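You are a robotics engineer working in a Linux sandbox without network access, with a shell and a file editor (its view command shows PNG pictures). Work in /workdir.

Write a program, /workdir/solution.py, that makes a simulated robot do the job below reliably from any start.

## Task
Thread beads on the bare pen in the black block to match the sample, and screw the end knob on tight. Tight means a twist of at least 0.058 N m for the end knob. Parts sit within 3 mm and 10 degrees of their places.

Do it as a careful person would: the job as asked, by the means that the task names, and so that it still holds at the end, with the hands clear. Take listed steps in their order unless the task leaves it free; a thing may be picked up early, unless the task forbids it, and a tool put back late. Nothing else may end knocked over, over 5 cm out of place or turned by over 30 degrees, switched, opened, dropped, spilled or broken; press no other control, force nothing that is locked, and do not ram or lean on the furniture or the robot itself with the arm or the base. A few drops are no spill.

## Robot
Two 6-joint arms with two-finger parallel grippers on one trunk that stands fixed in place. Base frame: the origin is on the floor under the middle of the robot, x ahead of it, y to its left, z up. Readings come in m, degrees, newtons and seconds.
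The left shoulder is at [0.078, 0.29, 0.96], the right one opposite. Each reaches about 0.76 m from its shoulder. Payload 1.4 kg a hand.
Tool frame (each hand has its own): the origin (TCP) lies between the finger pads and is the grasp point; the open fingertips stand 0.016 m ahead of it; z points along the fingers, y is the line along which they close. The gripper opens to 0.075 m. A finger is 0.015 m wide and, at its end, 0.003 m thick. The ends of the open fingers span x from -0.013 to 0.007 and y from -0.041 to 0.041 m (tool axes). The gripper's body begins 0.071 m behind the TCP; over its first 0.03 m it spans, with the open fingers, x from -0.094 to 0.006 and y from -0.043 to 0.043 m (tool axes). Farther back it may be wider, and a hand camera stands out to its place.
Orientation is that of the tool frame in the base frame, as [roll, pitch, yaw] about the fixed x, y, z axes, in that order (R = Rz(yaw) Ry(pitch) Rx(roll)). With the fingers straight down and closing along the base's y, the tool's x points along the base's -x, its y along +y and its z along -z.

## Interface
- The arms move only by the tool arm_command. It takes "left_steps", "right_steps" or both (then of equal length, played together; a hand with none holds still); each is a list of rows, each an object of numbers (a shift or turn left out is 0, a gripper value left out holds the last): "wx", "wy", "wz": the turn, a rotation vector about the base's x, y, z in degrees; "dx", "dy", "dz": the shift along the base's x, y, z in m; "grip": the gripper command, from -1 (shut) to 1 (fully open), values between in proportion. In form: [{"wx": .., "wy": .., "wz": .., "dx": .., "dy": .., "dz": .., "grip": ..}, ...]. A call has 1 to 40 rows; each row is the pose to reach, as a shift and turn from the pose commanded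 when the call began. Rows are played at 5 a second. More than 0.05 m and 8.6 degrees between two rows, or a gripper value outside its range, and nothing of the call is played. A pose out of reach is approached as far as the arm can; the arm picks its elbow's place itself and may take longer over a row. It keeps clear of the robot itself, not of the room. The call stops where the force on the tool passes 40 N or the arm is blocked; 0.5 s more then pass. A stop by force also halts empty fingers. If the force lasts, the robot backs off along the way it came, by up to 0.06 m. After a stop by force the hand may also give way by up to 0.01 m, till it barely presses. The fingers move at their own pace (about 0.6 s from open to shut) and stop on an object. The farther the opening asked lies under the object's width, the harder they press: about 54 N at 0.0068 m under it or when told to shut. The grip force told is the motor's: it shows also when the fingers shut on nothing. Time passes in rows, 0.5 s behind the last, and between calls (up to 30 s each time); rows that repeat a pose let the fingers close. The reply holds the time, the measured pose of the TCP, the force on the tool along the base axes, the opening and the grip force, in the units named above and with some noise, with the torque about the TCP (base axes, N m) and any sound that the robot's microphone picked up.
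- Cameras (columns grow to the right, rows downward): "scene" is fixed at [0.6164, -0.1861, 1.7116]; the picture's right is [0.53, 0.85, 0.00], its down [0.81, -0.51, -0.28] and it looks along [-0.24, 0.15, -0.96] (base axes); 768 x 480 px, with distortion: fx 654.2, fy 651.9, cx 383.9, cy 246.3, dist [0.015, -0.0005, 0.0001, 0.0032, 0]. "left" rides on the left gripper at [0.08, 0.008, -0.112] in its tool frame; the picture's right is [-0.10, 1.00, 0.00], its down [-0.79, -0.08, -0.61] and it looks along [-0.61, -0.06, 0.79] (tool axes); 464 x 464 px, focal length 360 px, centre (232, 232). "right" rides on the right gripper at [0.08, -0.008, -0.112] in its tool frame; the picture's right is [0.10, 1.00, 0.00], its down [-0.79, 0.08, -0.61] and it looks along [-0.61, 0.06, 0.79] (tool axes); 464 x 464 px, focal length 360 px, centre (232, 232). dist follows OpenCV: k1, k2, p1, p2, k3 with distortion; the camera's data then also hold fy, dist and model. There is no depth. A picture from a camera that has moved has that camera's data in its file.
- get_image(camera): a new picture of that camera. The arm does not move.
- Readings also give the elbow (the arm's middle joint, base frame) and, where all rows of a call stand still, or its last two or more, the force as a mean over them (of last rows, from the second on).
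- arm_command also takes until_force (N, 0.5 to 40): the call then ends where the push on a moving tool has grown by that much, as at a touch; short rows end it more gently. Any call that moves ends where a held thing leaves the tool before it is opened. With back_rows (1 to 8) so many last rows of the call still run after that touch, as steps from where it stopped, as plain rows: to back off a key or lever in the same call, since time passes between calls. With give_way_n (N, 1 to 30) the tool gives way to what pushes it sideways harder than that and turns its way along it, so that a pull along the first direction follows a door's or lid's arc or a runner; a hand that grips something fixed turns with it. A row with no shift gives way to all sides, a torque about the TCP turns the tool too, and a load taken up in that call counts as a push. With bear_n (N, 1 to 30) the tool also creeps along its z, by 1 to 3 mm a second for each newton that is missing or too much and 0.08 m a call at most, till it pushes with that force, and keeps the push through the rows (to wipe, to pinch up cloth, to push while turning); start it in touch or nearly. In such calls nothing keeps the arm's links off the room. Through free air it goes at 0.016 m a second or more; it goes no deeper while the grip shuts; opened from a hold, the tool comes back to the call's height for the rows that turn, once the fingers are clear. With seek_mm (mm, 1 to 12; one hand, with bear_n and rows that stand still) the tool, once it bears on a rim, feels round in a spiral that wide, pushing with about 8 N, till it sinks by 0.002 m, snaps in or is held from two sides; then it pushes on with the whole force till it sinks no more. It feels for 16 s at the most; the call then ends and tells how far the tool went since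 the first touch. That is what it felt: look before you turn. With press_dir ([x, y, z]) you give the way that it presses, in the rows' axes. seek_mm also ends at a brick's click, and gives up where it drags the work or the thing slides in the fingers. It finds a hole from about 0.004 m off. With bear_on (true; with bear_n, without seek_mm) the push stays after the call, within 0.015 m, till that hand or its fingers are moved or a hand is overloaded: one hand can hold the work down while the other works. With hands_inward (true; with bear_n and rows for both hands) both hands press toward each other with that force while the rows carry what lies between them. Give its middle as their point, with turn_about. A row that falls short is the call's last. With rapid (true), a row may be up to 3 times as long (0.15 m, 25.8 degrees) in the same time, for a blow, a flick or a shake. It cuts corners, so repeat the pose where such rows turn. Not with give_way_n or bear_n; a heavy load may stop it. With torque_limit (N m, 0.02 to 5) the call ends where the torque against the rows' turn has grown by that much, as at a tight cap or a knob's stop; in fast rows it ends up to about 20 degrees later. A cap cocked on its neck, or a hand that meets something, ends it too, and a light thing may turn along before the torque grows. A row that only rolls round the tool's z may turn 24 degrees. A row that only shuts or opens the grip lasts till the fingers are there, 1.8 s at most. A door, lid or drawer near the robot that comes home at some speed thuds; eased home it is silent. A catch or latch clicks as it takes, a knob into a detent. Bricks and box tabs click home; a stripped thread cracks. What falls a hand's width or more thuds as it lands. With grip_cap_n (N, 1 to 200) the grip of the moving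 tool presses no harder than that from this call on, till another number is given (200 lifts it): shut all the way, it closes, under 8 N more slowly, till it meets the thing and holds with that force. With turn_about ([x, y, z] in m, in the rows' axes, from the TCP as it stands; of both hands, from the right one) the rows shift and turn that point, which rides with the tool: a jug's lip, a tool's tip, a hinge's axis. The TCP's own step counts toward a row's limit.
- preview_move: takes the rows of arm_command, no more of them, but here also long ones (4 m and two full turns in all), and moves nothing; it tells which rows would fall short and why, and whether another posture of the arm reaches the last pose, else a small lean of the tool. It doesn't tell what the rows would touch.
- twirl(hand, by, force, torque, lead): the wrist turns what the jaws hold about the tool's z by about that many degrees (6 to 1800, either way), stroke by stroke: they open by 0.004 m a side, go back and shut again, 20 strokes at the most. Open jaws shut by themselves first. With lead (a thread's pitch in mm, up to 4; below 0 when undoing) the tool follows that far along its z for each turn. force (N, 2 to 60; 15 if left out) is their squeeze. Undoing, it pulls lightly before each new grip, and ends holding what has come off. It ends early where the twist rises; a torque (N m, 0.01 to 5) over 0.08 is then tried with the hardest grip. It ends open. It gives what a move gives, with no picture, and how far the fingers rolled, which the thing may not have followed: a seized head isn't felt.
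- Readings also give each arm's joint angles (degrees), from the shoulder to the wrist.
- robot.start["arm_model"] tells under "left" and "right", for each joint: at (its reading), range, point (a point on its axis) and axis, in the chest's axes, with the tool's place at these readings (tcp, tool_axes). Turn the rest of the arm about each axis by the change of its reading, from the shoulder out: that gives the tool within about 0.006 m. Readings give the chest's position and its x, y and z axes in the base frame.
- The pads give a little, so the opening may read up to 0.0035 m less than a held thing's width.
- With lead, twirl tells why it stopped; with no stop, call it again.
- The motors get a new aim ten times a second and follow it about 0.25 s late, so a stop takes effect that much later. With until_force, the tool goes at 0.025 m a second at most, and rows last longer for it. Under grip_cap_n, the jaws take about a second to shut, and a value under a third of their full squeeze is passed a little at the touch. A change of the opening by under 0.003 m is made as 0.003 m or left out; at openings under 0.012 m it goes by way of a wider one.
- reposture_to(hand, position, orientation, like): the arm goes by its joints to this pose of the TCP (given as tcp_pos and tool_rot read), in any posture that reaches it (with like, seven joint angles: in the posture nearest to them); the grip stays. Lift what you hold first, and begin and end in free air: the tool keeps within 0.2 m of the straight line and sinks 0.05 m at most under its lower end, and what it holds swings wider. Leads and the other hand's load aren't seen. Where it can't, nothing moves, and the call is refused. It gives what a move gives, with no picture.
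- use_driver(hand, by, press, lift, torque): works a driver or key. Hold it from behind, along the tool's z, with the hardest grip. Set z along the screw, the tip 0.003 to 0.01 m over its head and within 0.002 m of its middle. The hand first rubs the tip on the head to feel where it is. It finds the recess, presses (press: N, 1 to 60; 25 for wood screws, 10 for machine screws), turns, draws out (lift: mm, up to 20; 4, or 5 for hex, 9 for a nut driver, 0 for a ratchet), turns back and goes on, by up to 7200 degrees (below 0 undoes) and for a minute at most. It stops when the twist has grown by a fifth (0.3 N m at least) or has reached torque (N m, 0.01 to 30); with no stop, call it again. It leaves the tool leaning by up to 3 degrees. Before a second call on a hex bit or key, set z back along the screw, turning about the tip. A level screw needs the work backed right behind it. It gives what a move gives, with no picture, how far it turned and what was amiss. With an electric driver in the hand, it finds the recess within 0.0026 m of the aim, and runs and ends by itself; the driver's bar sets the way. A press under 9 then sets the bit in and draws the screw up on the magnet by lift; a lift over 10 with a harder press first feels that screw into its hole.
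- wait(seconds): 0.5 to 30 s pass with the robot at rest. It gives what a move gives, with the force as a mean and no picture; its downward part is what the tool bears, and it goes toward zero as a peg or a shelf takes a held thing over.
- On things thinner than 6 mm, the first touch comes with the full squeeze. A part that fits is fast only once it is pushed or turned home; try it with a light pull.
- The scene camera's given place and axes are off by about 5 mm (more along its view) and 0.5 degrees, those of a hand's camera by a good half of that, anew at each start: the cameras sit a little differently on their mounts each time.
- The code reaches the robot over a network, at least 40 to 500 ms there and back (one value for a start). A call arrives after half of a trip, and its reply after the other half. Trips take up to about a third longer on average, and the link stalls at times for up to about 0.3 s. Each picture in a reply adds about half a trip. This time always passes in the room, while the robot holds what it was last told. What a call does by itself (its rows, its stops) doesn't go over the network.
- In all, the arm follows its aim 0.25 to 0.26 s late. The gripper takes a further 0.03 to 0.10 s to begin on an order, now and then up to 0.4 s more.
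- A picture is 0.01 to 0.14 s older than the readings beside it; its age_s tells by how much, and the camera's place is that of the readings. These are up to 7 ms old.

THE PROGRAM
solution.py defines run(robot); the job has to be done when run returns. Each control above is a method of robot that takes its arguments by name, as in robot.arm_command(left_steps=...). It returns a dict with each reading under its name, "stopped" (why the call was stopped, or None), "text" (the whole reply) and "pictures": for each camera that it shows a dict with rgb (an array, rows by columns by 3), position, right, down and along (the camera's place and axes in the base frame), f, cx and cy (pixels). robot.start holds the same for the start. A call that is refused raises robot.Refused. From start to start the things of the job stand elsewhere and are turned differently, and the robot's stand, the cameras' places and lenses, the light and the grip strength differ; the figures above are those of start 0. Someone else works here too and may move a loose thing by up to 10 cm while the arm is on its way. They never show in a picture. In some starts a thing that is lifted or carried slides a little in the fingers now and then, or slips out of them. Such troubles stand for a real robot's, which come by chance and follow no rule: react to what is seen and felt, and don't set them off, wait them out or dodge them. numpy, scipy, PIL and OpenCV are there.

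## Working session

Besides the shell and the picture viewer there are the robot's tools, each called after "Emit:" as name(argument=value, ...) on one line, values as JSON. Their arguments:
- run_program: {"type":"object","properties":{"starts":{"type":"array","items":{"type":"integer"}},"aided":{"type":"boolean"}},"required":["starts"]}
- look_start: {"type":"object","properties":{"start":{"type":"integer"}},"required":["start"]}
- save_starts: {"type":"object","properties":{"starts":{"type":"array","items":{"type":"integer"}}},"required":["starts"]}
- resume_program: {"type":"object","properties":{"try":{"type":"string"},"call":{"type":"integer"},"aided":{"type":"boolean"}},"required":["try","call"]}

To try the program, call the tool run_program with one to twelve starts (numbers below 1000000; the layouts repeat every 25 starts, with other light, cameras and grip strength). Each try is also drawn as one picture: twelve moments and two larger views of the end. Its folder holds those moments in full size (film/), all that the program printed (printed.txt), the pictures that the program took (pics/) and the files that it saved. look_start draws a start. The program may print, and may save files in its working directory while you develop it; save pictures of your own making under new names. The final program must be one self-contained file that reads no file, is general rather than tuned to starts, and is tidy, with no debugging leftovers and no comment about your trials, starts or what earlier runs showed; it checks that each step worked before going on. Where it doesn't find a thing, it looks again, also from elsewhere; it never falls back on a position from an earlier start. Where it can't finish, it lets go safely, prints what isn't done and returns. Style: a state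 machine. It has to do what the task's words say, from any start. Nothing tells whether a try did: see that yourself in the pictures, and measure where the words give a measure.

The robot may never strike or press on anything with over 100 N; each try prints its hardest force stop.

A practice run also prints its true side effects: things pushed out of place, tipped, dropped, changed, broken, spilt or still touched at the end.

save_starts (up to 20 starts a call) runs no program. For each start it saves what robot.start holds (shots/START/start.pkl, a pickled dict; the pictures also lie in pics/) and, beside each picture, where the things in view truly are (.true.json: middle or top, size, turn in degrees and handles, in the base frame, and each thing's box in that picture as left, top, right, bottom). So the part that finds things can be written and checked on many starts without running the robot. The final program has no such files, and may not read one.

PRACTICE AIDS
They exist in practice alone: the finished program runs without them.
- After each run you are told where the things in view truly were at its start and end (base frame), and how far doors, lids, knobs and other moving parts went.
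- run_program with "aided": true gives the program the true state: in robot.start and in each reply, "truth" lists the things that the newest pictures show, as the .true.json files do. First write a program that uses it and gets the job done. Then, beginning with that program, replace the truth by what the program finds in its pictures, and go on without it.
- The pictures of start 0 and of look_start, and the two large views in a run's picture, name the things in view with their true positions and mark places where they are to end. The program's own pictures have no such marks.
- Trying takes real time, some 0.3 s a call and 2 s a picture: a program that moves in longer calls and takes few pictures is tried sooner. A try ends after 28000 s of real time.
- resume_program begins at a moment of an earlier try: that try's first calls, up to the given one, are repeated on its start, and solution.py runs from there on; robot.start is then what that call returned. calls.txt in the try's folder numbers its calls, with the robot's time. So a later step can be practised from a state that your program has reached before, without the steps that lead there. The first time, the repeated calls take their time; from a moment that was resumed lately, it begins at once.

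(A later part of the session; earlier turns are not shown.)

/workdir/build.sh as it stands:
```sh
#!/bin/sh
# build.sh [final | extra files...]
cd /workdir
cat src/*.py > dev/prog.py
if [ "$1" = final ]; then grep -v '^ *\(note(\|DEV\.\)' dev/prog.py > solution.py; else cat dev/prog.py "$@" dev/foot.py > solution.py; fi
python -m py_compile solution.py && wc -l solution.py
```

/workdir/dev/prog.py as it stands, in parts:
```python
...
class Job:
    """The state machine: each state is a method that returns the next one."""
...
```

Emit:
run_program(starts=[721,723,5012,5017,5020,5010,31337,77777,123456,250001,654321,999998])

```text
start 721: the program ran to its end; ended at 1893 s after 839 calls; force stops 0; side effects: none; picture: runs/062_start721/film.png
truly, at the start (base frame, m): gold spacer bead middle [0.287, -0.019, 0.744], turned 92.0 degrees; purple round bead middle [0.256, -0.091, 0.747], turned 107.0 degrees; white faceted bead middle [0.499, -0.058, 0.745], turned 7.0 degrees; pink melon bead middle [0.334, -0.021, 0.748], turned -160.0 degrees; teal round bead middle [0.395, -0.112, 0.747], turned -9.0 degrees; gold spacer bead middle [0.252, -0.215, 0.744], turned 47.0 degrees; end knob middle [0.292, -0.053, 0.748], turned -100.0 degrees; bare pen middle [0.411, -0.04, 0.822], turned -90.0 degrees; pin board middle [0.379, -0.17, 0.747], turned -90.0 degrees; blue faceted bead middle [0.405, -0.17, 0.755], turned -90.0 degrees; pin board middle [0.379, 0.09, 0.747], turned -90.0 degrees; pen block middle [0.411, -0.04, 0.764], turned -90.0 degrees; yellow round bead middle [0.457, 0.09, 0.757], turned -90.0 degrees; sample stand middle [0.543, 0.19, 0.823], turned -32.0 degrees; sliding lid middle [0.366, 0.362, 0.749], turned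 0.0 degrees
truly, at the end (base frame, m): gold spacer bead middle [0.413, -0.038, 0.824], turned 86.0 degrees; purple round bead middle [0.413, -0.038, 0.835], turned 109.0 degrees; white faceted bead middle [0.413, -0.038, 0.847], turned -24.0 degrees; pink melon bead middle [0.413, -0.039, 0.86], turned 176.0 degrees; teal round bead middle [0.413, -0.039, 0.876], turned -22.0 degrees; gold spacer bead middle [0.413, -0.039, 0.887], turned 58.0 degrees; end knob middle [0.412, -0.039, 0.898], turned 176.0 degrees
sample: gold, purple, white, pink, teal, gold, knob
the gold is on the rod
the purple is on the rod
the white is on the rod
the pink is on the rod
the teal is on the rod
the gold is on the rod
the knob is on the rod
the knob's twist is 0.048 N m
the knob's twist is 0.037 N m
the knob's twist is 0.064 N m
the knob's twist is 0.067 N m
the knob's twist is 0.046 N m
the knob's twist is 0.099 N m
done: the beads match the sample and the knob is tight

start 723: the program ran to its end; ended at 2671 s after 1173 calls; force stops 0; side effects: none; picture: runs/062_start723/film.png
truly, at the start (base frame, m): gold spacer bead middle [0.467, 0.161, 0.744], turned 157.0 degrees; purple round bead middle [0.548, 0.212, 0.747], turned 56.0 degrees; white faceted bead middle [0.431, -0.087, 0.745], turned -147.0 degrees; pink melon bead middle [0.428, 0.121, 0.748], turned 150.0 degrees; teal round bead middle [0.5, 0.353, 0.747], turned 84.0 degrees; gold spacer bead middle [0.586, 0.043, 0.744], turned -161.0 degrees; end knob middle [0.705, -0.036, 0.748], turned -112.0 degrees; pin board middle [0.529, 0.24, 0.747], turned -90.0 degrees; bare pen middle [0.561, 0.11, 0.822], turned -90.0 degrees; pin board middle [0.529, -0.02, 0.747], turned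 -90.0 degrees; pen block middle [0.561, 0.11, 0.764], turned -90.0 degrees; blue faceted bead middle [0.555, -0.02, 0.755], turned -90.0 degrees; yellow round bead middle [0.607, 0.24, 0.757], turned -90.0 degrees; sliding lid middle [0.516, 0.512, 0.749], turned 0.0 degrees
truly, at the end (base frame, m): gold spacer bead middle [0.562, 0.11, 0.887], turned -163.0 degrees; purple round bead middle [0.562, 0.11, 0.835], turned 65.0 degrees; white faceted bead middle [0.562, 0.11, 0.847], turned 173.0 degrees; pink melon bead middle [0.562, 0.11, 0.86], turned 87.0 degrees; teal round bead middle [0.562, 0.11, 0.876], turned -12.0 degrees; gold spacer bead middle [0.562, 0.11, 0.824], turned -153.0 degrees; end knob middle [0.562, 0.11, 0.898], turned 168.0 degrees
sample: gold, purple, white, pink, teal, gold, knob
confirm: the gold bead is not on the pen
the gold is on the rod
align: the part does not line up with the rod
the purple is on the rod
the white is on the rod
align: the part does not line up with the rod
the pink is on the rod
the teal is on the rod
the gold is on the rod
the knob is on the rod
the knob's twist is 0.024 N m
the knob's twist is 0.041 N m
the knob's twist is 0.060 N m
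the knob's twist is 0.044 N m
the knob's twist is 0.070 N m
the knob's twist is 0.088 N m
done: the beads match the sample and the knob is tight

start 5012: the program ran to its end; ended at 2446 s after 1026 calls; force stops 0; side effects: none; picture: runs/062_start5012/film.png
truly, at the start (base frame, m): gold spacer bead middle [0.221, -0.375, 0.744], turned -118.0 degrees; purple round bead middle [0.299, -0.249, 0.747], turned -26.0 degrees; white faceted bead middle [0.357, -0.409, 0.755], turned -130.0 degrees; pink melon bead middle [0.497, -0.348, 0.748], turned 24.0 degrees; teal round bead middle [0.352, -0.289, 0.747], turned 77.0 degrees; gold spacer bead middle [0.536, -0.061, 0.744], turned -76.0 degrees; end knob middle [0.355, -0.19, 0.748], turned 61.0 degrees; blue faceted bead middle [0.343, -0.371, 0.755], turned -135.0 degrees; pin board middle [0.325, -0.353, 0.747], turned -135.0 degrees; bare pen middle [0.439, -0.284, 0.822], turned -135.0 degrees; pen block middle [0.439, -0.284, 0.764], turned -135.0 degrees; pin board middle [0.508, -0.169, 0.747], turned -135.0 degrees; yellow round bead middle [0.564, -0.224, 0.757], turned -135.0 degrees
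truly, at the end (base frame, m): gold spacer bead middle [0.441, -0.284, 0.887], turned -52.0 degrees; purple round bead middle [0.441, -0.284, 0.835], turned -36.0 degrees; white faceted bead middle [0.441, -0.284, 0.847], turned -51.0 degrees; pink melon bead middle [0.441, -0.284, 0.86], turned 20.0 degrees; teal round bead middle [0.441, -0.284, 0.876], turned 103.0 degrees; gold spacer bead middle [0.441, -0.284, 0.824], turned -70.0 degrees; end knob middle [0.441, -0.284, 0.898], turned -17.0 degrees
sample: gold, purple, white, pink, teal, gold, knob
pick: the fingers do not hold the gold
the gold is on the rod
the purple is on the rod
align: the white did not go onto the rod
align: the white did not go onto the rod
align: the white did not go onto the rod
the white is on the rod
the pink is on the rod
the teal is on the rod
the gold is on the rod
the knob is on the rod
the knob's twist is 0.037 N m
the knob's twist is 0.041 N m
the knob's twist is 0.056 N m
the knob's twist is 0.065 N m
the knob's twist is 0.079 N m
the knob's twist is 0.080 N m
done: the beads match the sample and the knob is tight

start 5017: the program ran to its end; ended at 2044 s after 872 calls; force stops 0; side effects: none; picture: runs/062_start5017/film.png
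truly, at the start (base frame, m): gold spacer bead middle [0.494, 0.131, 0.744], turned -143.0 degrees; purple round bead middle [0.62, 0.134, 0.747], turned -54.0 degrees; white faceted bead middle [0.448, 0.077, 0.745], turned -22.0 degrees; pink melon bead middle [0.469, 0.274, 0.748], turned 37.0 degrees; teal round bead middle [0.522, -0.098, 0.747], turned 75.0 degrees; gold spacer bead middle [0.645, 0.054, 0.744], turned 49.0 degrees; end knob middle [0.491, -0.191, 0.748], turned -168.0 degrees; pin board middle [0.547, -0.06, 0.747], turned -93.0 degrees; sliding lid middle [0.516, 0.462, 0.749], turned 0.0 degrees; blue faceted bead middle [0.573, -0.061, 0.755], turned -93.0 degrees; bare pen middle [0.561, 0.06, 0.822], turned -90.0 degrees; pen block middle [0.561, 0.06, 0.764], turned -90.0 degrees
truly, at the end (base frame, m): gold spacer bead middle [0.562, 0.059, 0.824], turned 143.0 degrees; purple round bead middle [0.562, 0.059, 0.835], turned -60.0 degrees; white faceted bead middle [0.562, 0.059, 0.847], turned -65.0 degrees; pink melon bead middle [0.562, 0.059, 0.86], turned -35.0 degrees; teal round bead middle [0.562, 0.059, 0.876], turned 32.0 degrees; gold spacer bead middle [0.562, 0.059, 0.887], turned 26.0 degrees; end knob middle [0.562, 0.06, 0.898], turned 149.0 degrees
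sample: gold, purple, white, pink, teal, gold, knob
the gold is on the rod
the purple is on the rod
the white is on the rod
the pink is on the rod
the teal is on the rod
pick: the fingers do not get to the part
the gold is on the rod
the knob is on the rod
the knob's twist is 0.024 N m
the knob's twist is 0.036 N m
the knob's twist is 0.048 N m
the knob's twist is 0.080 N m
the knob's twist is 0.081 N m
done: the beads match the sample and the knob is tight

start 5020: the program ran to its end; ended at 2262 s after 858 calls; force stops 0; side effects: none; picture: runs/062_start5020/film.png
truly, at the start (base frame, m): gold spacer bead middle [0.431, -0.081, 0.754], turned -118.0 degrees; purple round bead middle [0.281, 0.049, 0.747], turned 118.0 degrees; white faceted bead middle [0.404, -0.017, 0.745], turned 146.0 degrees; pink melon bead middle [0.285, -0.046, 0.748], turned -10.0 degrees; teal round bead middle [0.327, -0.165, 0.747], turned 99.0 degrees; gold spacer bead middle [0.389, 0.052, 0.744], turned 127.0 degrees; end knob middle [0.534, 0.085, 0.748], turned 165.0 degrees; sliding lid middle [0.416, 0.462, 0.749], turned 0.0 degrees; sample stand middle [0.431, 0.29, 0.823], turned -59.0 degrees; pin board middle [0.508, -0.116, 0.747], turned -107.0 degrees; bare pen middle [0.461, 0.06, 0.822], turned -90.0 degrees; blue faceted bead middle [0.532, -0.124, 0.755], turned -107.0 degrees; pen block middle [0.461, 0.06, 0.764], turned -90.0 degrees; wooden bead case middle [0.476, 0.68, 0.761], turned -90.0 degrees; pin board middle [0.429, 0.19, 0.747], turned -90.0 degrees; yellow round bead middle [0.507, 0.19, 0.757], turned -90.0 degrees
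truly, at the end (base frame, m): gold spacer bead middle [0.463, 0.059, 0.824], turned -130.0 degrees; purple round bead middle [0.463, 0.059, 0.835], turned 103.0 degrees; white faceted bead middle [0.463, 0.059, 0.847], turned 132.0 degrees; pink melon bead middle [0.463, 0.059, 0.86], turned -12.0 degrees; teal round bead middle [0.463, 0.059, 0.876], turned 98.0 degrees; gold spacer bead middle [0.463, 0.059, 0.887], turned 100.0 degrees; end knob middle [0.463, 0.059, 0.898], turned 115.0 degrees
sample: gold, purple, white, pink, teal, gold, knob
the gold is on the rod
pick: the fingers do not hold the purple
the purple is on the rod
the white is on the rod
the pink is on the rod
the teal is on the rod
the gold is on the rod
the knob is on the rod
the knob's twist is 0.019 N m
the knob's twist is 0.054 N m
the knob's twist is 0.069 N m
the knob's twist is 0.078 N m
the knob's twist is 0.085 N m
done: the beads match the sample and the knob is tight

start 5010: the program ran to its end; ended at 3156 s after 1165 calls; force stops 0; side effects: none; picture: runs/062_start5010/film.png
truly, at the start (base frame, m): gold spacer bead middle [0.734, -0.038, 0.744], turned -95.0 degrees; purple round bead middle [0.38, 0.067, 0.747], turned 104.0 degrees; white faceted bead middle [0.482, 0.04, 0.745], turned -123.0 degrees; pink melon bead middle [0.469, -0.022, 0.748], turned -44.0 degrees; teal round bead middle [0.371, -0.079, 0.747], turned 6.0 degrees; gold spacer bead middle [0.661, 0.0, 0.744], turned -124.0 degrees; end knob middle [0.416, -0.056, 0.748], turned -157.0 degrees; pin board middle [0.529, 0.14, 0.747], turned -90.0 degrees; pin board middle [0.529, -0.12, 0.747], turned -90.0 degrees; bare pen middle [0.561, 0.01, 0.822], turned -90.0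 degrees; blue faceted bead middle [0.555, -0.12, 0.755], turned -90.0 degrees; pen block middle [0.561, 0.01, 0.764], turned -90.0 degrees; yellow round bead middle [0.607, 0.14, 0.757], turned -90.0 degrees; sample stand middle [0.605, 0.252, 0.823], turned -50.0 degrees; sliding lid middle [0.516, 0.412, 0.749], turned 0.0 degrees
truly, at the end (base frame, m): gold spacer bead middle [0.566, 0.01, 0.887], turned -109.0 degrees; purple round bead middle [0.566, 0.011, 0.835], turned 102.0 degrees; white faceted bead middle [0.566, 0.011, 0.847], turned -118.0 degrees; pink melon bead middle [0.566, 0.011, 0.86], turned -36.0 degrees; teal round bead middle [0.566, 0.01, 0.876], turned 8.0 degrees; gold spacer bead middle [0.566, 0.011, 0.824], turned -96.0 degrees; end knob middle [0.566, 0.011, 0.898], turned 87.0 degrees
sample: gold, purple, white, pink, teal, gold, knob
pick: a place is out of the right arm's reach
the gold is on the rod
the purple is on the rod
the white is on the rod
the pink is on the rod
the teal is on the rod
pick: the gold is no longer where it was
pick: a place is out of the right arm's reach
pick: a place is out of the right arm's reach
pick: a place is out of the right arm's reach
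the gold is on the rod
the knob is on the rod
the knob's twist is 0.005 N m
the knob's twist is -0.020 N m
the knob's twist is 0.032 N m
the knob's twist is 0.058 N m
the knob's twist is 0.056 N m
the knob's twist is 0.060 N m
the knob's twist is 0.063 N m
the knob's twist is 0.065 N m
the knob's twist is 0.078 N m
the knob's twist is 0.076 N m
done: the beads match the sample and the knob is tight

start 31337: the program ran to its end; ended at 2447 s after 933 calls; force stops 0; side effects: none; picture: runs/062_start31337/film.png
truly, at the start (base frame, m): gold spacer bead middle [0.221, -0.375, 0.744], turned -118.0 degrees; purple round bead middle [0.299, -0.249, 0.747], turned -26.0 degrees; white faceted bead middle [0.357, -0.409, 0.755], turned -130.0 degrees; pink melon bead middle [0.497, -0.348, 0.748], turned 24.0 degrees; teal round bead middle [0.352, -0.289, 0.747], turned 77.0 degrees; gold spacer bead middle [0.536, -0.061, 0.744], turned -76.0 degrees; end knob middle [0.355, -0.19, 0.748], turned 61.0 degrees; bare pen middle [0.439, -0.284, 0.822], turned -135.0 degrees; blue faceted bead middle [0.343, -0.371, 0.755], turned -135.0 degrees; pin board middle [0.324, -0.353, 0.747], turned -135.0 degrees; pen block middle [0.439, -0.284, 0.764], turned -135.0 degrees; yellow round bead middle [0.564, -0.224, 0.757], turned -135.0 degrees; pin board middle [0.508, -0.169, 0.747], turned -135.0 degrees; sample stand middle [0.689, -0.254, 0.823], turned -114.0 degrees
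truly, at the end (base frame, m): gold spacer bead middle [0.443, -0.285, 0.887], turned -54.0 degrees; purple round bead middle [0.442, -0.284, 0.835], turned -36.0 degrees; white faceted bead middle [0.442, -0.284, 0.847], turned -38.0 degrees; pink melon bead middle [0.442, -0.284, 0.86], turned 21.0 degrees; teal round bead middle [0.443, -0.285, 0.876], turned 103.0 degrees; gold spacer bead middle [0.442, -0.285, 0.824], turned -49.0 degrees; end knob middle [0.443, -0.284, 0.898], turned -16.0 degrees
sample: gold, purple, white, pink, teal, gold, knob
the gold is on the rod
the purple is on the rod
align: the white did not go onto the rod
align: the white did not go onto the rod
align: the white did not go onto the rod
align: the white did not go onto the rod
the white is on the rod
the pink is on the rod
the teal is on the rod
the gold is on the rod
the knob is on the rod
the knob's twist is 0.035 N m
the knob's twist is 0.030 N m
the knob's twist is 0.063 N m
the knob's twist is 0.067 N m
the knob's twist is 0.066 N m
the knob's twist is 0.073 N m
done: the beads match the sample and the knob is tight

start 77777: the program ran to its end; ended at 2132 s after 866 calls; force stops 0; side effects: none; picture: runs/062_start77777/film.png
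truly, at the start (base frame, m): gold spacer bead middle [0.271, -0.001, 0.744], turned 160.0 degrees; purple round bead middle [0.276, 0.064, 0.747], turned 37.0 degrees; white faceted bead middle [0.346, -0.12, 0.745], turned 10.0 degrees; pink melon bead middle [0.291, -0.22, 0.748], turned 38.0 degrees; teal round bead middle [0.376, -0.075, 0.747], turned -141.0 degrees; gold spacer bead middle [0.603, -0.096, 0.744], turned -130.0 degrees; end knob middle [0.434, 0.038, 0.748], turned -144.0 degrees; bare pen middle [0.461, -0.04, 0.822], turned -90.0 degrees; pin board middle [0.429, -0.17, 0.747], turned -90.0 degrees; blue faceted bead middle [0.455, -0.17, 0.755], turned -90.0 degrees; pen block middle [0.461, -0.04, 0.764], turned -90.0 degrees; pin board middle [0.429, 0.09, 0.747], turned -90.0 degrees; yellow round bead middle [0.507, 0.09, 0.757], turned -90.0 degrees; sample stand middle [0.566, 0.192, 0.823], turned -55.0 degrees; sliding lid middle [0.416, 0.362, 0.749], turned 0.0 degrees
truly, at the end (base frame, m): gold spacer bead middle [0.462, -0.039, 0.824], turned 142.0 degrees; purple round bead middle [0.462, -0.039, 0.835], turned 4.0 degrees; white faceted bead middle [0.462, -0.039, 0.847], turned -6.0 degrees; pink melon bead middle [0.462, -0.039, 0.86], turned 30.0 degrees; teal round bead middle [0.462, -0.039, 0.876], turned -140.0 degrees; gold spacer bead middle [0.462, -0.039, 0.887], turned -92.0 degrees; end knob middle [0.461, -0.039, 0.898], turned 149.0 degrees
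sample: gold, purple, white, pink, teal, gold, knob
pick: the fingers do not hold the gold
the gold is on the rod
the purple is on the rod
the white is on the rod
the pink is on the rod
the teal is on the rod
the gold is on the rod
the knob is on the rod
the knob's twist is 0.052 N m
the knob's twist is 0.051 N m
the knob's twist is 0.072 N m
the knob's twist is 0.083 N m
done: the beads match the sample and the knob is tight

start 123456: the program ran to its end; ended at 2117 s after 927 calls; force stops 0; side effects: none; picture: runs/062_start123456/film.png
truly, at the start (base frame, m): gold spacer bead middle [0.436, 0.107, 0.744], turned 61.0 degrees; purple round bead middle [0.338, 0.128, 0.747], turned 28.0 degrees; white faceted bead middle [0.359, 0.07, 0.745], turned 133.0 degrees; pink melon bead middle [0.411, -0.137, 0.748], turned 125.0 degrees; teal round bead middle [0.314, -0.113, 0.747], turned 179.0 degrees; gold spacer bead middle [0.544, -0.015, 0.744], turned -180.0 degrees; end knob middle [0.353, -0.007, 0.748], turned -10.0 degrees; bare pen middle [0.511, 0.06, 0.822], turned -90.0 degrees; pin board middle [0.479, 0.19, 0.747], turned -90.0 degrees; pin board middle [0.479, -0.07, 0.747], turned -90.0 degrees; blue faceted bead middle [0.505, -0.07, 0.755], turned -90.0 degrees; pen block middle [0.511, 0.06, 0.764], turned -90.0 degrees; sample stand middle [0.525, 0.276, 0.823], turned -95.0 degrees; yellow round bead middle [0.557, 0.19, 0.757], turned -90.0 degrees; sliding lid middle [0.466, 0.462, 0.749], turned 0.0 degrees
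truly, at the end (base frame, m): gold spacer bead middle [0.511, 0.059, 0.824], turned 68.0 degrees; purple round bead middle [0.511, 0.059, 0.835], turned 23.0 degrees; white faceted bead middle [0.512, 0.059, 0.847], turned 132.0 degrees; pink melon bead middle [0.512, 0.059, 0.86], turned 173.0 degrees; teal round bead middle [0.512, 0.059, 0.876], turned 171.0 degrees; gold spacer bead middle [0.512, 0.059, 0.887], turned 162.0 degrees; end knob middle [0.512, 0.059, 0.898], turned -83.0 degrees
sample: gold, purple, white, pink, teal, gold, knob
the gold is on the rod
the purple is on the rod
the white is on the rod
pick: the pink is no longer where it was
the pink is on the rod
the teal is on the rod
the gold is on the rod
the knob is on the rod
the knob's twist is 0.013 N m
the knob's twist is 0.021 N m
the knob's twist is 0.046 N m
the knob's twist is 0.063 N m
the knob's twist is 0.063 N m
the knob's twist is 0.072 N m
the knob's twist is 0.081 N m
done: the beads match the sample and the knob is tight

start 250001: the program ran to its end; ended at 2146 s after 802 calls; force stops 0; side effects: none; picture: runs/062_start250001/film.png
truly, at the start (base frame, m): gold spacer bead middle [0.355, 0.029, 0.744], turned 132.0 degrees; purple round bead middle [0.339, -0.129, 0.747], turned -64.0 degrees; white faceted bead middle [0.38, -0.061, 0.745], turned 146.0 degrees; pink melon bead middle [0.601, -0.034, 0.748], turned -105.0 degrees; teal round bead middle [0.446, 0.017, 0.747], turned -159.0 degrees; gold spacer bead middle [0.409, -0.229, 0.744], turned 81.0 degrees; end knob middle [0.678, -0.04, 0.748], turned -51.0 degrees; pin board middle [0.479, 0.09, 0.747], turned -90.0 degrees; bare pen middle [0.511, -0.04, 0.822], turned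 -90.0 degrees; pen block middle [0.511, -0.04, 0.764], turned -90.0 degrees; pin board middle [0.479, -0.17, 0.747], turned -90.0 degrees; blue faceted bead middle [0.505, -0.17, 0.755], turned -90.0 degrees; yellow round bead middle [0.557, 0.09, 0.757], turned -90.0 degrees; sliding lid middle [0.466, 0.362, 0.749], turned 0.0 degrees; sample stand middle [0.632, 0.181, 0.823], turned -101.0 degrees
truly, at the end (base frame, m): gold spacer bead middle [0.513, -0.039, 0.887], turned 126.0 degrees; purple round bead middle [0.513, -0.04, 0.835], turned -45.0 degrees; white faceted bead middle [0.513, -0.04, 0.847], turned 158.0 degrees; pink melon bead middle [0.513, -0.04, 0.86], turned -94.0 degrees; teal round bead middle [0.513, -0.039, 0.876], turned -153.0 degrees; gold spacer bead middle [0.513, -0.04, 0.824], turned 122.0 degrees; end knob middle [0.513, -0.039, 0.898], turned -151.0 degrees
sample: gold, purple, white, pink, teal, gold, knob
the gold is on the rod
the purple is on the rod
the white is on the rod
the pink is on the rod
the teal is on the rod
the gold is on the rod
the knob is on the rod
the knob's twist is 0.003 N m
the knob's twist is 0.061 N m
the knob's twist is 0.051 N m
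the knob's twist is 0.070 N m
the knob's twist is 0.079 N m
done: the beads match the sample and the knob is tight

start 654321: the program ran to its end; ended at 2342 s after 852 calls; force stops 0; side effects: none; picture: runs/062_start654321/film.png
truly, at the start (base frame, m): gold spacer bead middle [0.287, -0.019, 0.744], turned 92.0 degrees; purple round bead middle [0.256, -0.091, 0.747], turned 107.0 degrees; white faceted bead middle [0.499, -0.058, 0.745], turned 7.0 degrees; pink melon bead middle [0.334, -0.021, 0.748], turned -160.0 degrees; teal round bead middle [0.395, -0.112, 0.747], turned -9.0 degrees; gold spacer bead middle [0.252, -0.215, 0.744], turned 47.0 degrees; end knob middle [0.292, -0.053, 0.748], turned -100.0 degrees; bare pen middle [0.411, -0.04, 0.822], turned -90.0 degrees; pin board middle [0.379, -0.17, 0.747], turned -90.0 degrees; blue faceted bead middle [0.405, -0.17, 0.755], turned -90.0 degrees; pin board middle [0.379, 0.09, 0.747], turned -90.0 degrees; pen block middle [0.411, -0.04, 0.764], turned -90.0 degrees; yellow round bead middle [0.457, 0.09, 0.757], turned -90.0 degrees; sample stand middle [0.543, 0.19, 0.823], turned -32.0 degrees; sliding lid middle [0.366, 0.362, 0.749], turned 0.0 degrees
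truly, at the end (base frame, m): gold spacer bead middle [0.412, -0.037, 0.824], turned 84.0 degrees; purple round bead middle [0.413, -0.037, 0.835], turned 108.0 degrees; white faceted bead middle [0.413, -0.037, 0.847], turned 34.0 degrees; pink melon bead middle [0.413, -0.037, 0.86], turned 173.0 degrees; teal round bead middle [0.413, -0.037, 0.876], turned -27.0 degrees; gold spacer bead middle [0.413, -0.037, 0.887], turned 49.0 degrees; end knob middle [0.412, -0.037, 0.898], turned 164.0 degrees
sample: gold, purple, white, pink, teal, gold, knob
the gold is on the rod
the purple is on the rod
the white is on the rod
the pink is on the rod
the teal is on the rod
the gold is on the rod
the knob is on the rod
the knob's twist is 0.025 N m
the knob's twist is 0.052 N m
the knob's twist is 0.051 N m
the knob's twist is 0.060 N m
the knob's twist is 0.082 N m
the knob's twist is 0.066 N m
the knob's twist is 0.074 N m
done: the beads match the sample and the knob is tight

start 999998: the program ran to its end; ended at 2180 s after 967 calls; force stops 0; side effects: none; picture: runs/062_start999998/film.png
truly, at the start (base frame, m): gold spacer bead middle [0.467, 0.161, 0.744], turned 157.0 degrees; purple round bead middle [0.548, 0.212, 0.747], turned 56.0 degrees; white faceted bead middle [0.431, -0.087, 0.745], turned -147.0 degrees; pink melon bead middle [0.428, 0.121, 0.748], turned 150.0 degrees; teal round bead middle [0.5, 0.353, 0.747], turned 84.0 degrees; gold spacer bead middle [0.586, 0.043, 0.744], turned -161.0 degrees; end knob middle [0.705, -0.036, 0.748], turned -112.0 degrees; pin board middle [0.529, -0.02, 0.747], turned -90.0 degrees; blue faceted bead middle [0.555, -0.02, 0.755], turned -90.0 degrees; bare pen middle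 [0.561, 0.11, 0.822], turned -90.0 degrees; sliding lid middle [0.516, 0.512, 0.749], turned 0.0 degrees; pen block middle [0.561, 0.11, 0.764], turned -90.0 degrees
truly, at the end (base frame, m): gold spacer bead middle [0.562, 0.11, 0.824], turned 95.0 degrees; purple round bead middle [0.562, 0.11, 0.835], turned 77.0 degrees; white faceted bead middle [0.562, 0.109, 0.847], turned 177.0 degrees; pink melon bead middle [0.562, 0.109, 0.86], turned 93.0 degrees; teal round bead middle [0.562, 0.109, 0.876], turned -8.0 degrees; gold spacer bead middle [0.562, 0.109, 0.887], turned -156.0 degrees; end knob middle [0.562, 0.11, 0.898], turned -155.0 degrees
sample: gold, purple, white, pink, teal, gold, knob
the gold is on the rod
align: the purple did not go onto the rod
align: the purple did not go onto the rod
the purple is on the rod
the white is on the rod
the pink is on the rod
the teal is on the rod
the gold is on the rod
the knob is on the rod
the knob's twist is 0.007 N m
the knob's twist is 0.023 N m
the knob's twist is 0.053 N m
the knob's twist is 0.060 N m
the knob's twist is 0.048 N m
the knob's twist is 0.074 N m
the knob's twist is 0.078 N m
done: the beads match the sample and the knob is tight
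```

```bash
cd /workdir && cat > dev/x_three.py <<'EOF'

_advance = Job.advance
def advance(s):
    state = _advance(s)
    return s.finish if s.done >= 3 else state
Job.advance = advance
EOF
./build.sh dev/x_three.py
```

```text
1742 solution.py
```

Emit:
run_program(starts=[5012,31337,999998,612,812,837], aided=true)

```text
start 5012: the program ran to its end; ended at 692 s after 255 calls; force stops 0; side effects: none; picture: runs/063_start5012/film.png
truly, at the start (base frame, m): gold spacer bead middle [0.221, -0.375, 0.744], turned -118.0 degrees; purple round bead middle [0.299, -0.249, 0.747], turned -26.0 degrees; white faceted bead middle [0.357, -0.409, 0.755], turned -130.0 degrees; pink melon bead middle [0.497, -0.348, 0.748], turned 24.0 degrees; teal round bead middle [0.352, -0.289, 0.747], turned 77.0 degrees; gold spacer bead middle [0.536, -0.061, 0.744], turned -76.0 degrees; end knob middle [0.355, -0.19, 0.748], turned 61.0 degrees; blue faceted bead middle [0.343, -0.371, 0.755], turned -135.0 degrees; pin board middle [0.325, -0.353, 0.747], turned -135.0 degrees; bare pen middle [0.439, -0.284, 0.822], turned -135.0 degrees; pen block middle [0.439, -0.284, 0.764], turned -135.0 degrees; pin board middle [0.508, -0.169, 0.747], turned -135.0 degrees; yellow round bead middle [0.564, -0.224, 0.757], turned -135.0 degrees
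truly, at the end (base frame, m): gold spacer bead middle [0.221, -0.375, 0.744], turned -118.0 degrees; purple round bead middle [0.437, -0.283, 0.835], turned -26.0 degrees; white faceted bead middle [0.437, -0.283, 0.847], turned -40.0 degrees; pink melon bead middle [0.497, -0.348, 0.748], turned 24.0 degrees; teal round bead middle [0.352, -0.289, 0.747], turned 77.0 degrees; gold spacer bead middle [0.437, -0.283, 0.824], turned -41.0 degrees; end knob middle [0.355, -0.19, 0.748], turned 61.0 degrees
sample: gold, purple, white, pink, teal, gold, knob
the gold is on the rod
the purple is on the rod
align: the white did not go onto the rod
align: the white did not go onto the rod
align: the white did not go onto the rod
the white is on the rod
not done: threading the pink, threading the teal, threading the gold, threading the knob, tightening the knob, the check against the sample
calls 255 views 81 real 241 cpu 22 rss 294 (-1, -1) (-1, -1)

start 31337: the program ran to its end; ended at 745 s after 250 calls; force stops 0; side effects: none; picture: runs/063_start31337/film.png
truly, at the start (base frame, m): gold spacer bead middle [0.221, -0.375, 0.744], turned -118.0 degrees; purple round bead middle [0.299, -0.249, 0.747], turned -26.0 degrees; white faceted bead middle [0.357, -0.409, 0.755], turned -130.0 degrees; pink melon bead middle [0.497, -0.348, 0.748], turned 24.0 degrees; teal round bead middle [0.352, -0.289, 0.747], turned 77.0 degrees; gold spacer bead middle [0.536, -0.061, 0.744], turned -76.0 degrees; end knob middle [0.355, -0.19, 0.748], turned 61.0 degrees; bare pen middle [0.439, -0.284, 0.822], turned -135.0 degrees; blue faceted bead middle [0.343, -0.371, 0.755], turned -135.0 degrees; pin board middle [0.324, -0.353, 0.747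], turned -135.0 degrees; pen block middle [0.439, -0.284, 0.764], turned -135.0 degrees; yellow round bead middle [0.564, -0.224, 0.757], turned -135.0 degrees; pin board middle [0.508, -0.169, 0.747], turned -135.0 degrees; sample stand middle [0.689, -0.254, 0.823], turned -114.0 degrees
truly, at the end (base frame, m): gold spacer bead middle [0.221, -0.375, 0.744], turned -118.0 degrees; purple round bead middle [0.437, -0.283, 0.835], turned -26.0 degrees; white faceted bead middle [0.437, -0.283, 0.847], turned -39.0 degrees; pink melon bead middle [0.497, -0.348, 0.748], turned 24.0 degrees; teal round bead middle [0.352, -0.289, 0.747], turned 77.0 degrees; gold spacer bead middle [0.437, -0.283, 0.824], turned -41.0 degrees; end knob middle [0.355, -0.19, 0.748], turned 61.0 degrees
sample: gold, purple, white, pink, teal, gold, knob
the gold is on the rod
the purple is on the rod
align: the white did not go onto the rod
align: the white did not go onto the rod
align: the white did not go onto the rod
the white is on the rod
not done: threading the pink, threading the teal, threading the gold, threading the knob, tightening the knob, the check against the sample
calls 250 views 81 real 247 cpu 22 rss 295 (-1, -1) (-1, -1)

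start 999998: the program ran to its end; ended at 502 s after 198 calls; force stops 0; side effects: none; picture: runs/063_start999998/film.png
truly, at the start (base frame, m): gold spacer bead middle [0.467, 0.161, 0.744], turned 157.0 degrees; purple round bead middle [0.548, 0.212, 0.747], turned 56.0 degrees; white faceted bead middle [0.431, -0.087, 0.745], turned -147.0 degrees; pink melon bead middle [0.428, 0.121, 0.748], turned 150.0 degrees; teal round bead middle [0.5, 0.353, 0.747], turned 84.0 degrees; gold spacer bead middle [0.586, 0.043, 0.744], turned -161.0 degrees; end knob middle [0.705, -0.036, 0.748], turned -112.0 degrees; pin board middle [0.529, -0.02, 0.747], turned -90.0 degrees; blue faceted bead middle [0.555, -0.02, 0.755], turned -90.0 degrees; bare pen middle [0.561, 0.11, 0.822], turned -90.0 degrees; sliding lid middle [0.516, 0.512, 0.749], turned 0.0 degrees; pen block middle [0.561, 0.11, 0.764], turned -90.0 degrees
truly, at the end (base frame, m): gold spacer bead middle [0.559, 0.112, 0.824], turned 103.0 degrees; purple round bead middle [0.559, 0.112, 0.835], turned 97.0 degrees; white faceted bead middle [0.559, 0.112, 0.847], turned -171.0 degrees; pink melon bead middle [0.428, 0.121, 0.748], turned 150.0 degrees; teal round bead middle [0.5, 0.353, 0.747], turned 84.0 degrees; gold spacer bead middle [0.586, 0.043, 0.744], turned -161.0 degrees; end knob middle [0.705, -0.036, 0.748], turned -112.0 degrees
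sample: gold, purple, white, pink, teal, gold, knob
the gold is on the rod
align: the purple did not go onto the rod
the purple is on the rod
the white is on the rod
not done: threading the pink, threading the teal, threading the gold, threading the knob, tightening the knob, the check against the sample
calls 198 views 65 real 178 cpu 19 rss 296 (-1, -1) (-1, -1)

start 612: the program ran to its end; ended at 462 s after 163 calls; force stops 0; side effects: none; picture: runs/063_start612/film.png
truly, at the start (base frame, m): gold spacer bead middle [0.221, -0.375, 0.744], turned -118.0 degrees; purple round bead middle [0.299, -0.249, 0.747], turned -26.0 degrees; white faceted bead middle [0.357, -0.409, 0.755], turned -130.0 degrees; pink melon bead middle [0.497, -0.348, 0.748], turned 24.0 degrees; teal round bead middle [0.352, -0.289, 0.747], turned 77.0 degrees; gold spacer bead middle [0.536, -0.061, 0.744], turned -76.0 degrees; end knob middle [0.355, -0.19, 0.748], turned 61.0 degrees; pin board middle [0.325, -0.353, 0.747], turned -135.0 degrees; blue faceted bead middle [0.343, -0.371, 0.755], turned -135.0 degrees; bare pen middle [0.439, -0.284, 0.822], turned -135.0 degrees; pen block middle [0.439, -0.284, 0.764], turned -135.0 degrees; pin board middle [0.508, -0.169, 0.747], turned -135.0 degrees; yellow round bead middle [0.564, -0.224, 0.757], turned -135.0 degrees
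truly, at the end (base frame, m): gold spacer bead middle [0.221, -0.375, 0.744], turned -118.0 degrees; purple round bead middle [0.437, -0.283, 0.835], turned -27.0 degrees; white faceted bead middle [0.436, -0.283, 0.847], turned -38.0 degrees; pink melon bead middle [0.497, -0.348, 0.748], turned 24.0 degrees; teal round bead middle [0.352, -0.289, 0.747], turned 77.0 degrees; gold spacer bead middle [0.437, -0.283, 0.824], turned -43.0 degrees; end knob middle [0.355, -0.19, 0.748], turned 61.0 degrees
sample: gold, purple, white, pink, teal, gold, knob
the gold is on the rod
the purple is on the rod
the white is on the rod
not done: threading the pink, threading the teal, threading the gold, threading the knob, tightening the knob, the check against the sample
calls 163 views 52 real 157 cpu 16 rss 294 (-1, -1) (-1, -1)

start 812: the program ran to its end; ended at 498 s after 175 calls; force stops 0; side effects: none; picture: runs/063_start812/film.png
truly, at the start (base frame, m): gold spacer bead middle [0.221, -0.375, 0.744], turned -118.0 degrees; purple round bead middle [0.299, -0.249, 0.747], turned -26.0 degrees; white faceted bead middle [0.357, -0.409, 0.755], turned -130.0 degrees; pink melon bead middle [0.497, -0.348, 0.748], turned 24.0 degrees; teal round bead middle [0.352, -0.289, 0.747], turned 77.0 degrees; end knob middle [0.355, -0.19, 0.748], turned 61.0 degrees; pin board middle [0.325, -0.353, 0.747], turned -135.0 degrees; blue faceted bead middle [0.343, -0.371, 0.755], turned -135.0 degrees; bare pen middle [0.439, -0.284, 0.822], turned -135.0 degrees; pen block middle [0.439, -0.284, 0.764], turned -135.0 degrees; pin board middle [0.508, -0.169, 0.747], turned -135.0 degrees; yellow round bead middle [0.564, -0.224, 0.757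], turned -135.0 degrees
truly, at the end (base frame, m): gold spacer bead middle [0.221, -0.375, 0.744], turned -118.0 degrees; purple round bead middle [0.437, -0.283, 0.835], turned -26.0 degrees; white faceted bead middle [0.437, -0.283, 0.847], turned -38.0 degrees; pink melon bead middle [0.497, -0.348, 0.748], turned 24.0 degrees; teal round bead middle [0.352, -0.289, 0.747], turned 77.0 degrees; gold spacer bead middle [0.437, -0.283, 0.824], turned -44.0 degrees; end knob middle [0.355, -0.19, 0.748], turned 61.0 degrees
sample: gold, purple, white, pink, teal, gold, knob
the gold is on the rod
the purple is on the rod
the white is on the rod
not done: threading the pink, threading the teal, threading the gold, threading the knob, tightening the knob, the check against the sample
calls 175 views 56 real 172 cpu 16 rss 294 (-1, -1) (-1, -1)

start 837: the program ran to its end; ended at 453 s after 165 calls; force stops 0; side effects: none; picture: runs/063_start837/film.png
truly, at the start (base frame, m): gold spacer bead middle [0.221, -0.375, 0.744], turned -118.0 degrees; purple round bead middle [0.299, -0.249, 0.747], turned -26.0 degrees; white faceted bead middle [0.357, -0.409, 0.755], turned -130.0 degrees; pink melon bead middle [0.497, -0.348, 0.748], turned 24.0 degrees; teal round bead middle [0.352, -0.289, 0.747], turned 77.0 degrees; gold spacer bead middle [0.536, -0.061, 0.744], turned -76.0 degrees; end knob middle [0.355, -0.19, 0.748], turned 61.0 degrees; bare pen middle [0.439, -0.284, 0.822], turned -135.0 degrees; blue faceted bead middle [0.343, -0.371, 0.755], turned -135.0 degrees; pin board middle [0.324, -0.353, 0.747], turned -135.0 degrees; pen block middle [0.439, -0.284, 0.764], turned -135.0 degrees; pin board middle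 [0.508, -0.169, 0.747], turned -135.0 degrees; yellow round bead middle [0.564, -0.224, 0.757], turned -135.0 degrees
truly, at the end (base frame, m): gold spacer bead middle [0.221, -0.375, 0.744], turned -118.0 degrees; purple round bead middle [0.437, -0.284, 0.835], turned -26.0 degrees; white faceted bead middle [0.436, -0.284, 0.847], turned -38.0 degrees; pink melon bead middle [0.497, -0.348, 0.748], turned 24.0 degrees; teal round bead middle [0.352, -0.289, 0.747], turned 77.0 degrees; gold spacer bead middle [0.437, -0.283, 0.824], turned -41.0 degrees; end knob middle [0.355, -0.19, 0.748], turned 61.0 degrees
sample: gold, purple, white, pink, teal, gold, knob
the gold is on the rod
the purple is on the rod
the white is on the rod
not done: threading the pink, threading the teal, threading the gold, threading the knob, tightening the knob, the check against the sample
calls 165 views 54 real 152 cpu 16 rss 294 (-1, -1) (-1, -1)
```

```bash
cd /workdir; ls; ls runs | tail -20; cat build.sh; wc -l src/*
```

```text
__pycache__
build.sh
dev
pics
runs
shots
solution.py
src
start0
061_start720
061_start722
062_start123456
062_start250001
062_start31337
062_start5010
062_start5012
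062_start5017
062_start5020
062_start654321
062_start721
062_start723
062_start77777
062_start999998
063_start31337
063_start5012
063_start612
063_start812
063_start837
063_start999998
#!/bin/sh
# build.sh [final | extra files...]
cd /workdir
cat src/*.py > dev/prog.py
if [ "$1" = final ]; then grep -v '^ *\(note(\|DEV\.\)' dev/prog.py > solution.py; else cat dev/prog.py "$@" dev/foot.py > solution.py; fi
python -m py_compile solution.py && wc -l solution.py
  101 src/a_head.py
  202 src/b_arm.py
  192 src/c_rig.py
  344 src/d_view.py
   75 src/e_calibrate.py
   96 src/f_ground.py
  689 src/g_job.py
 1699 total
```

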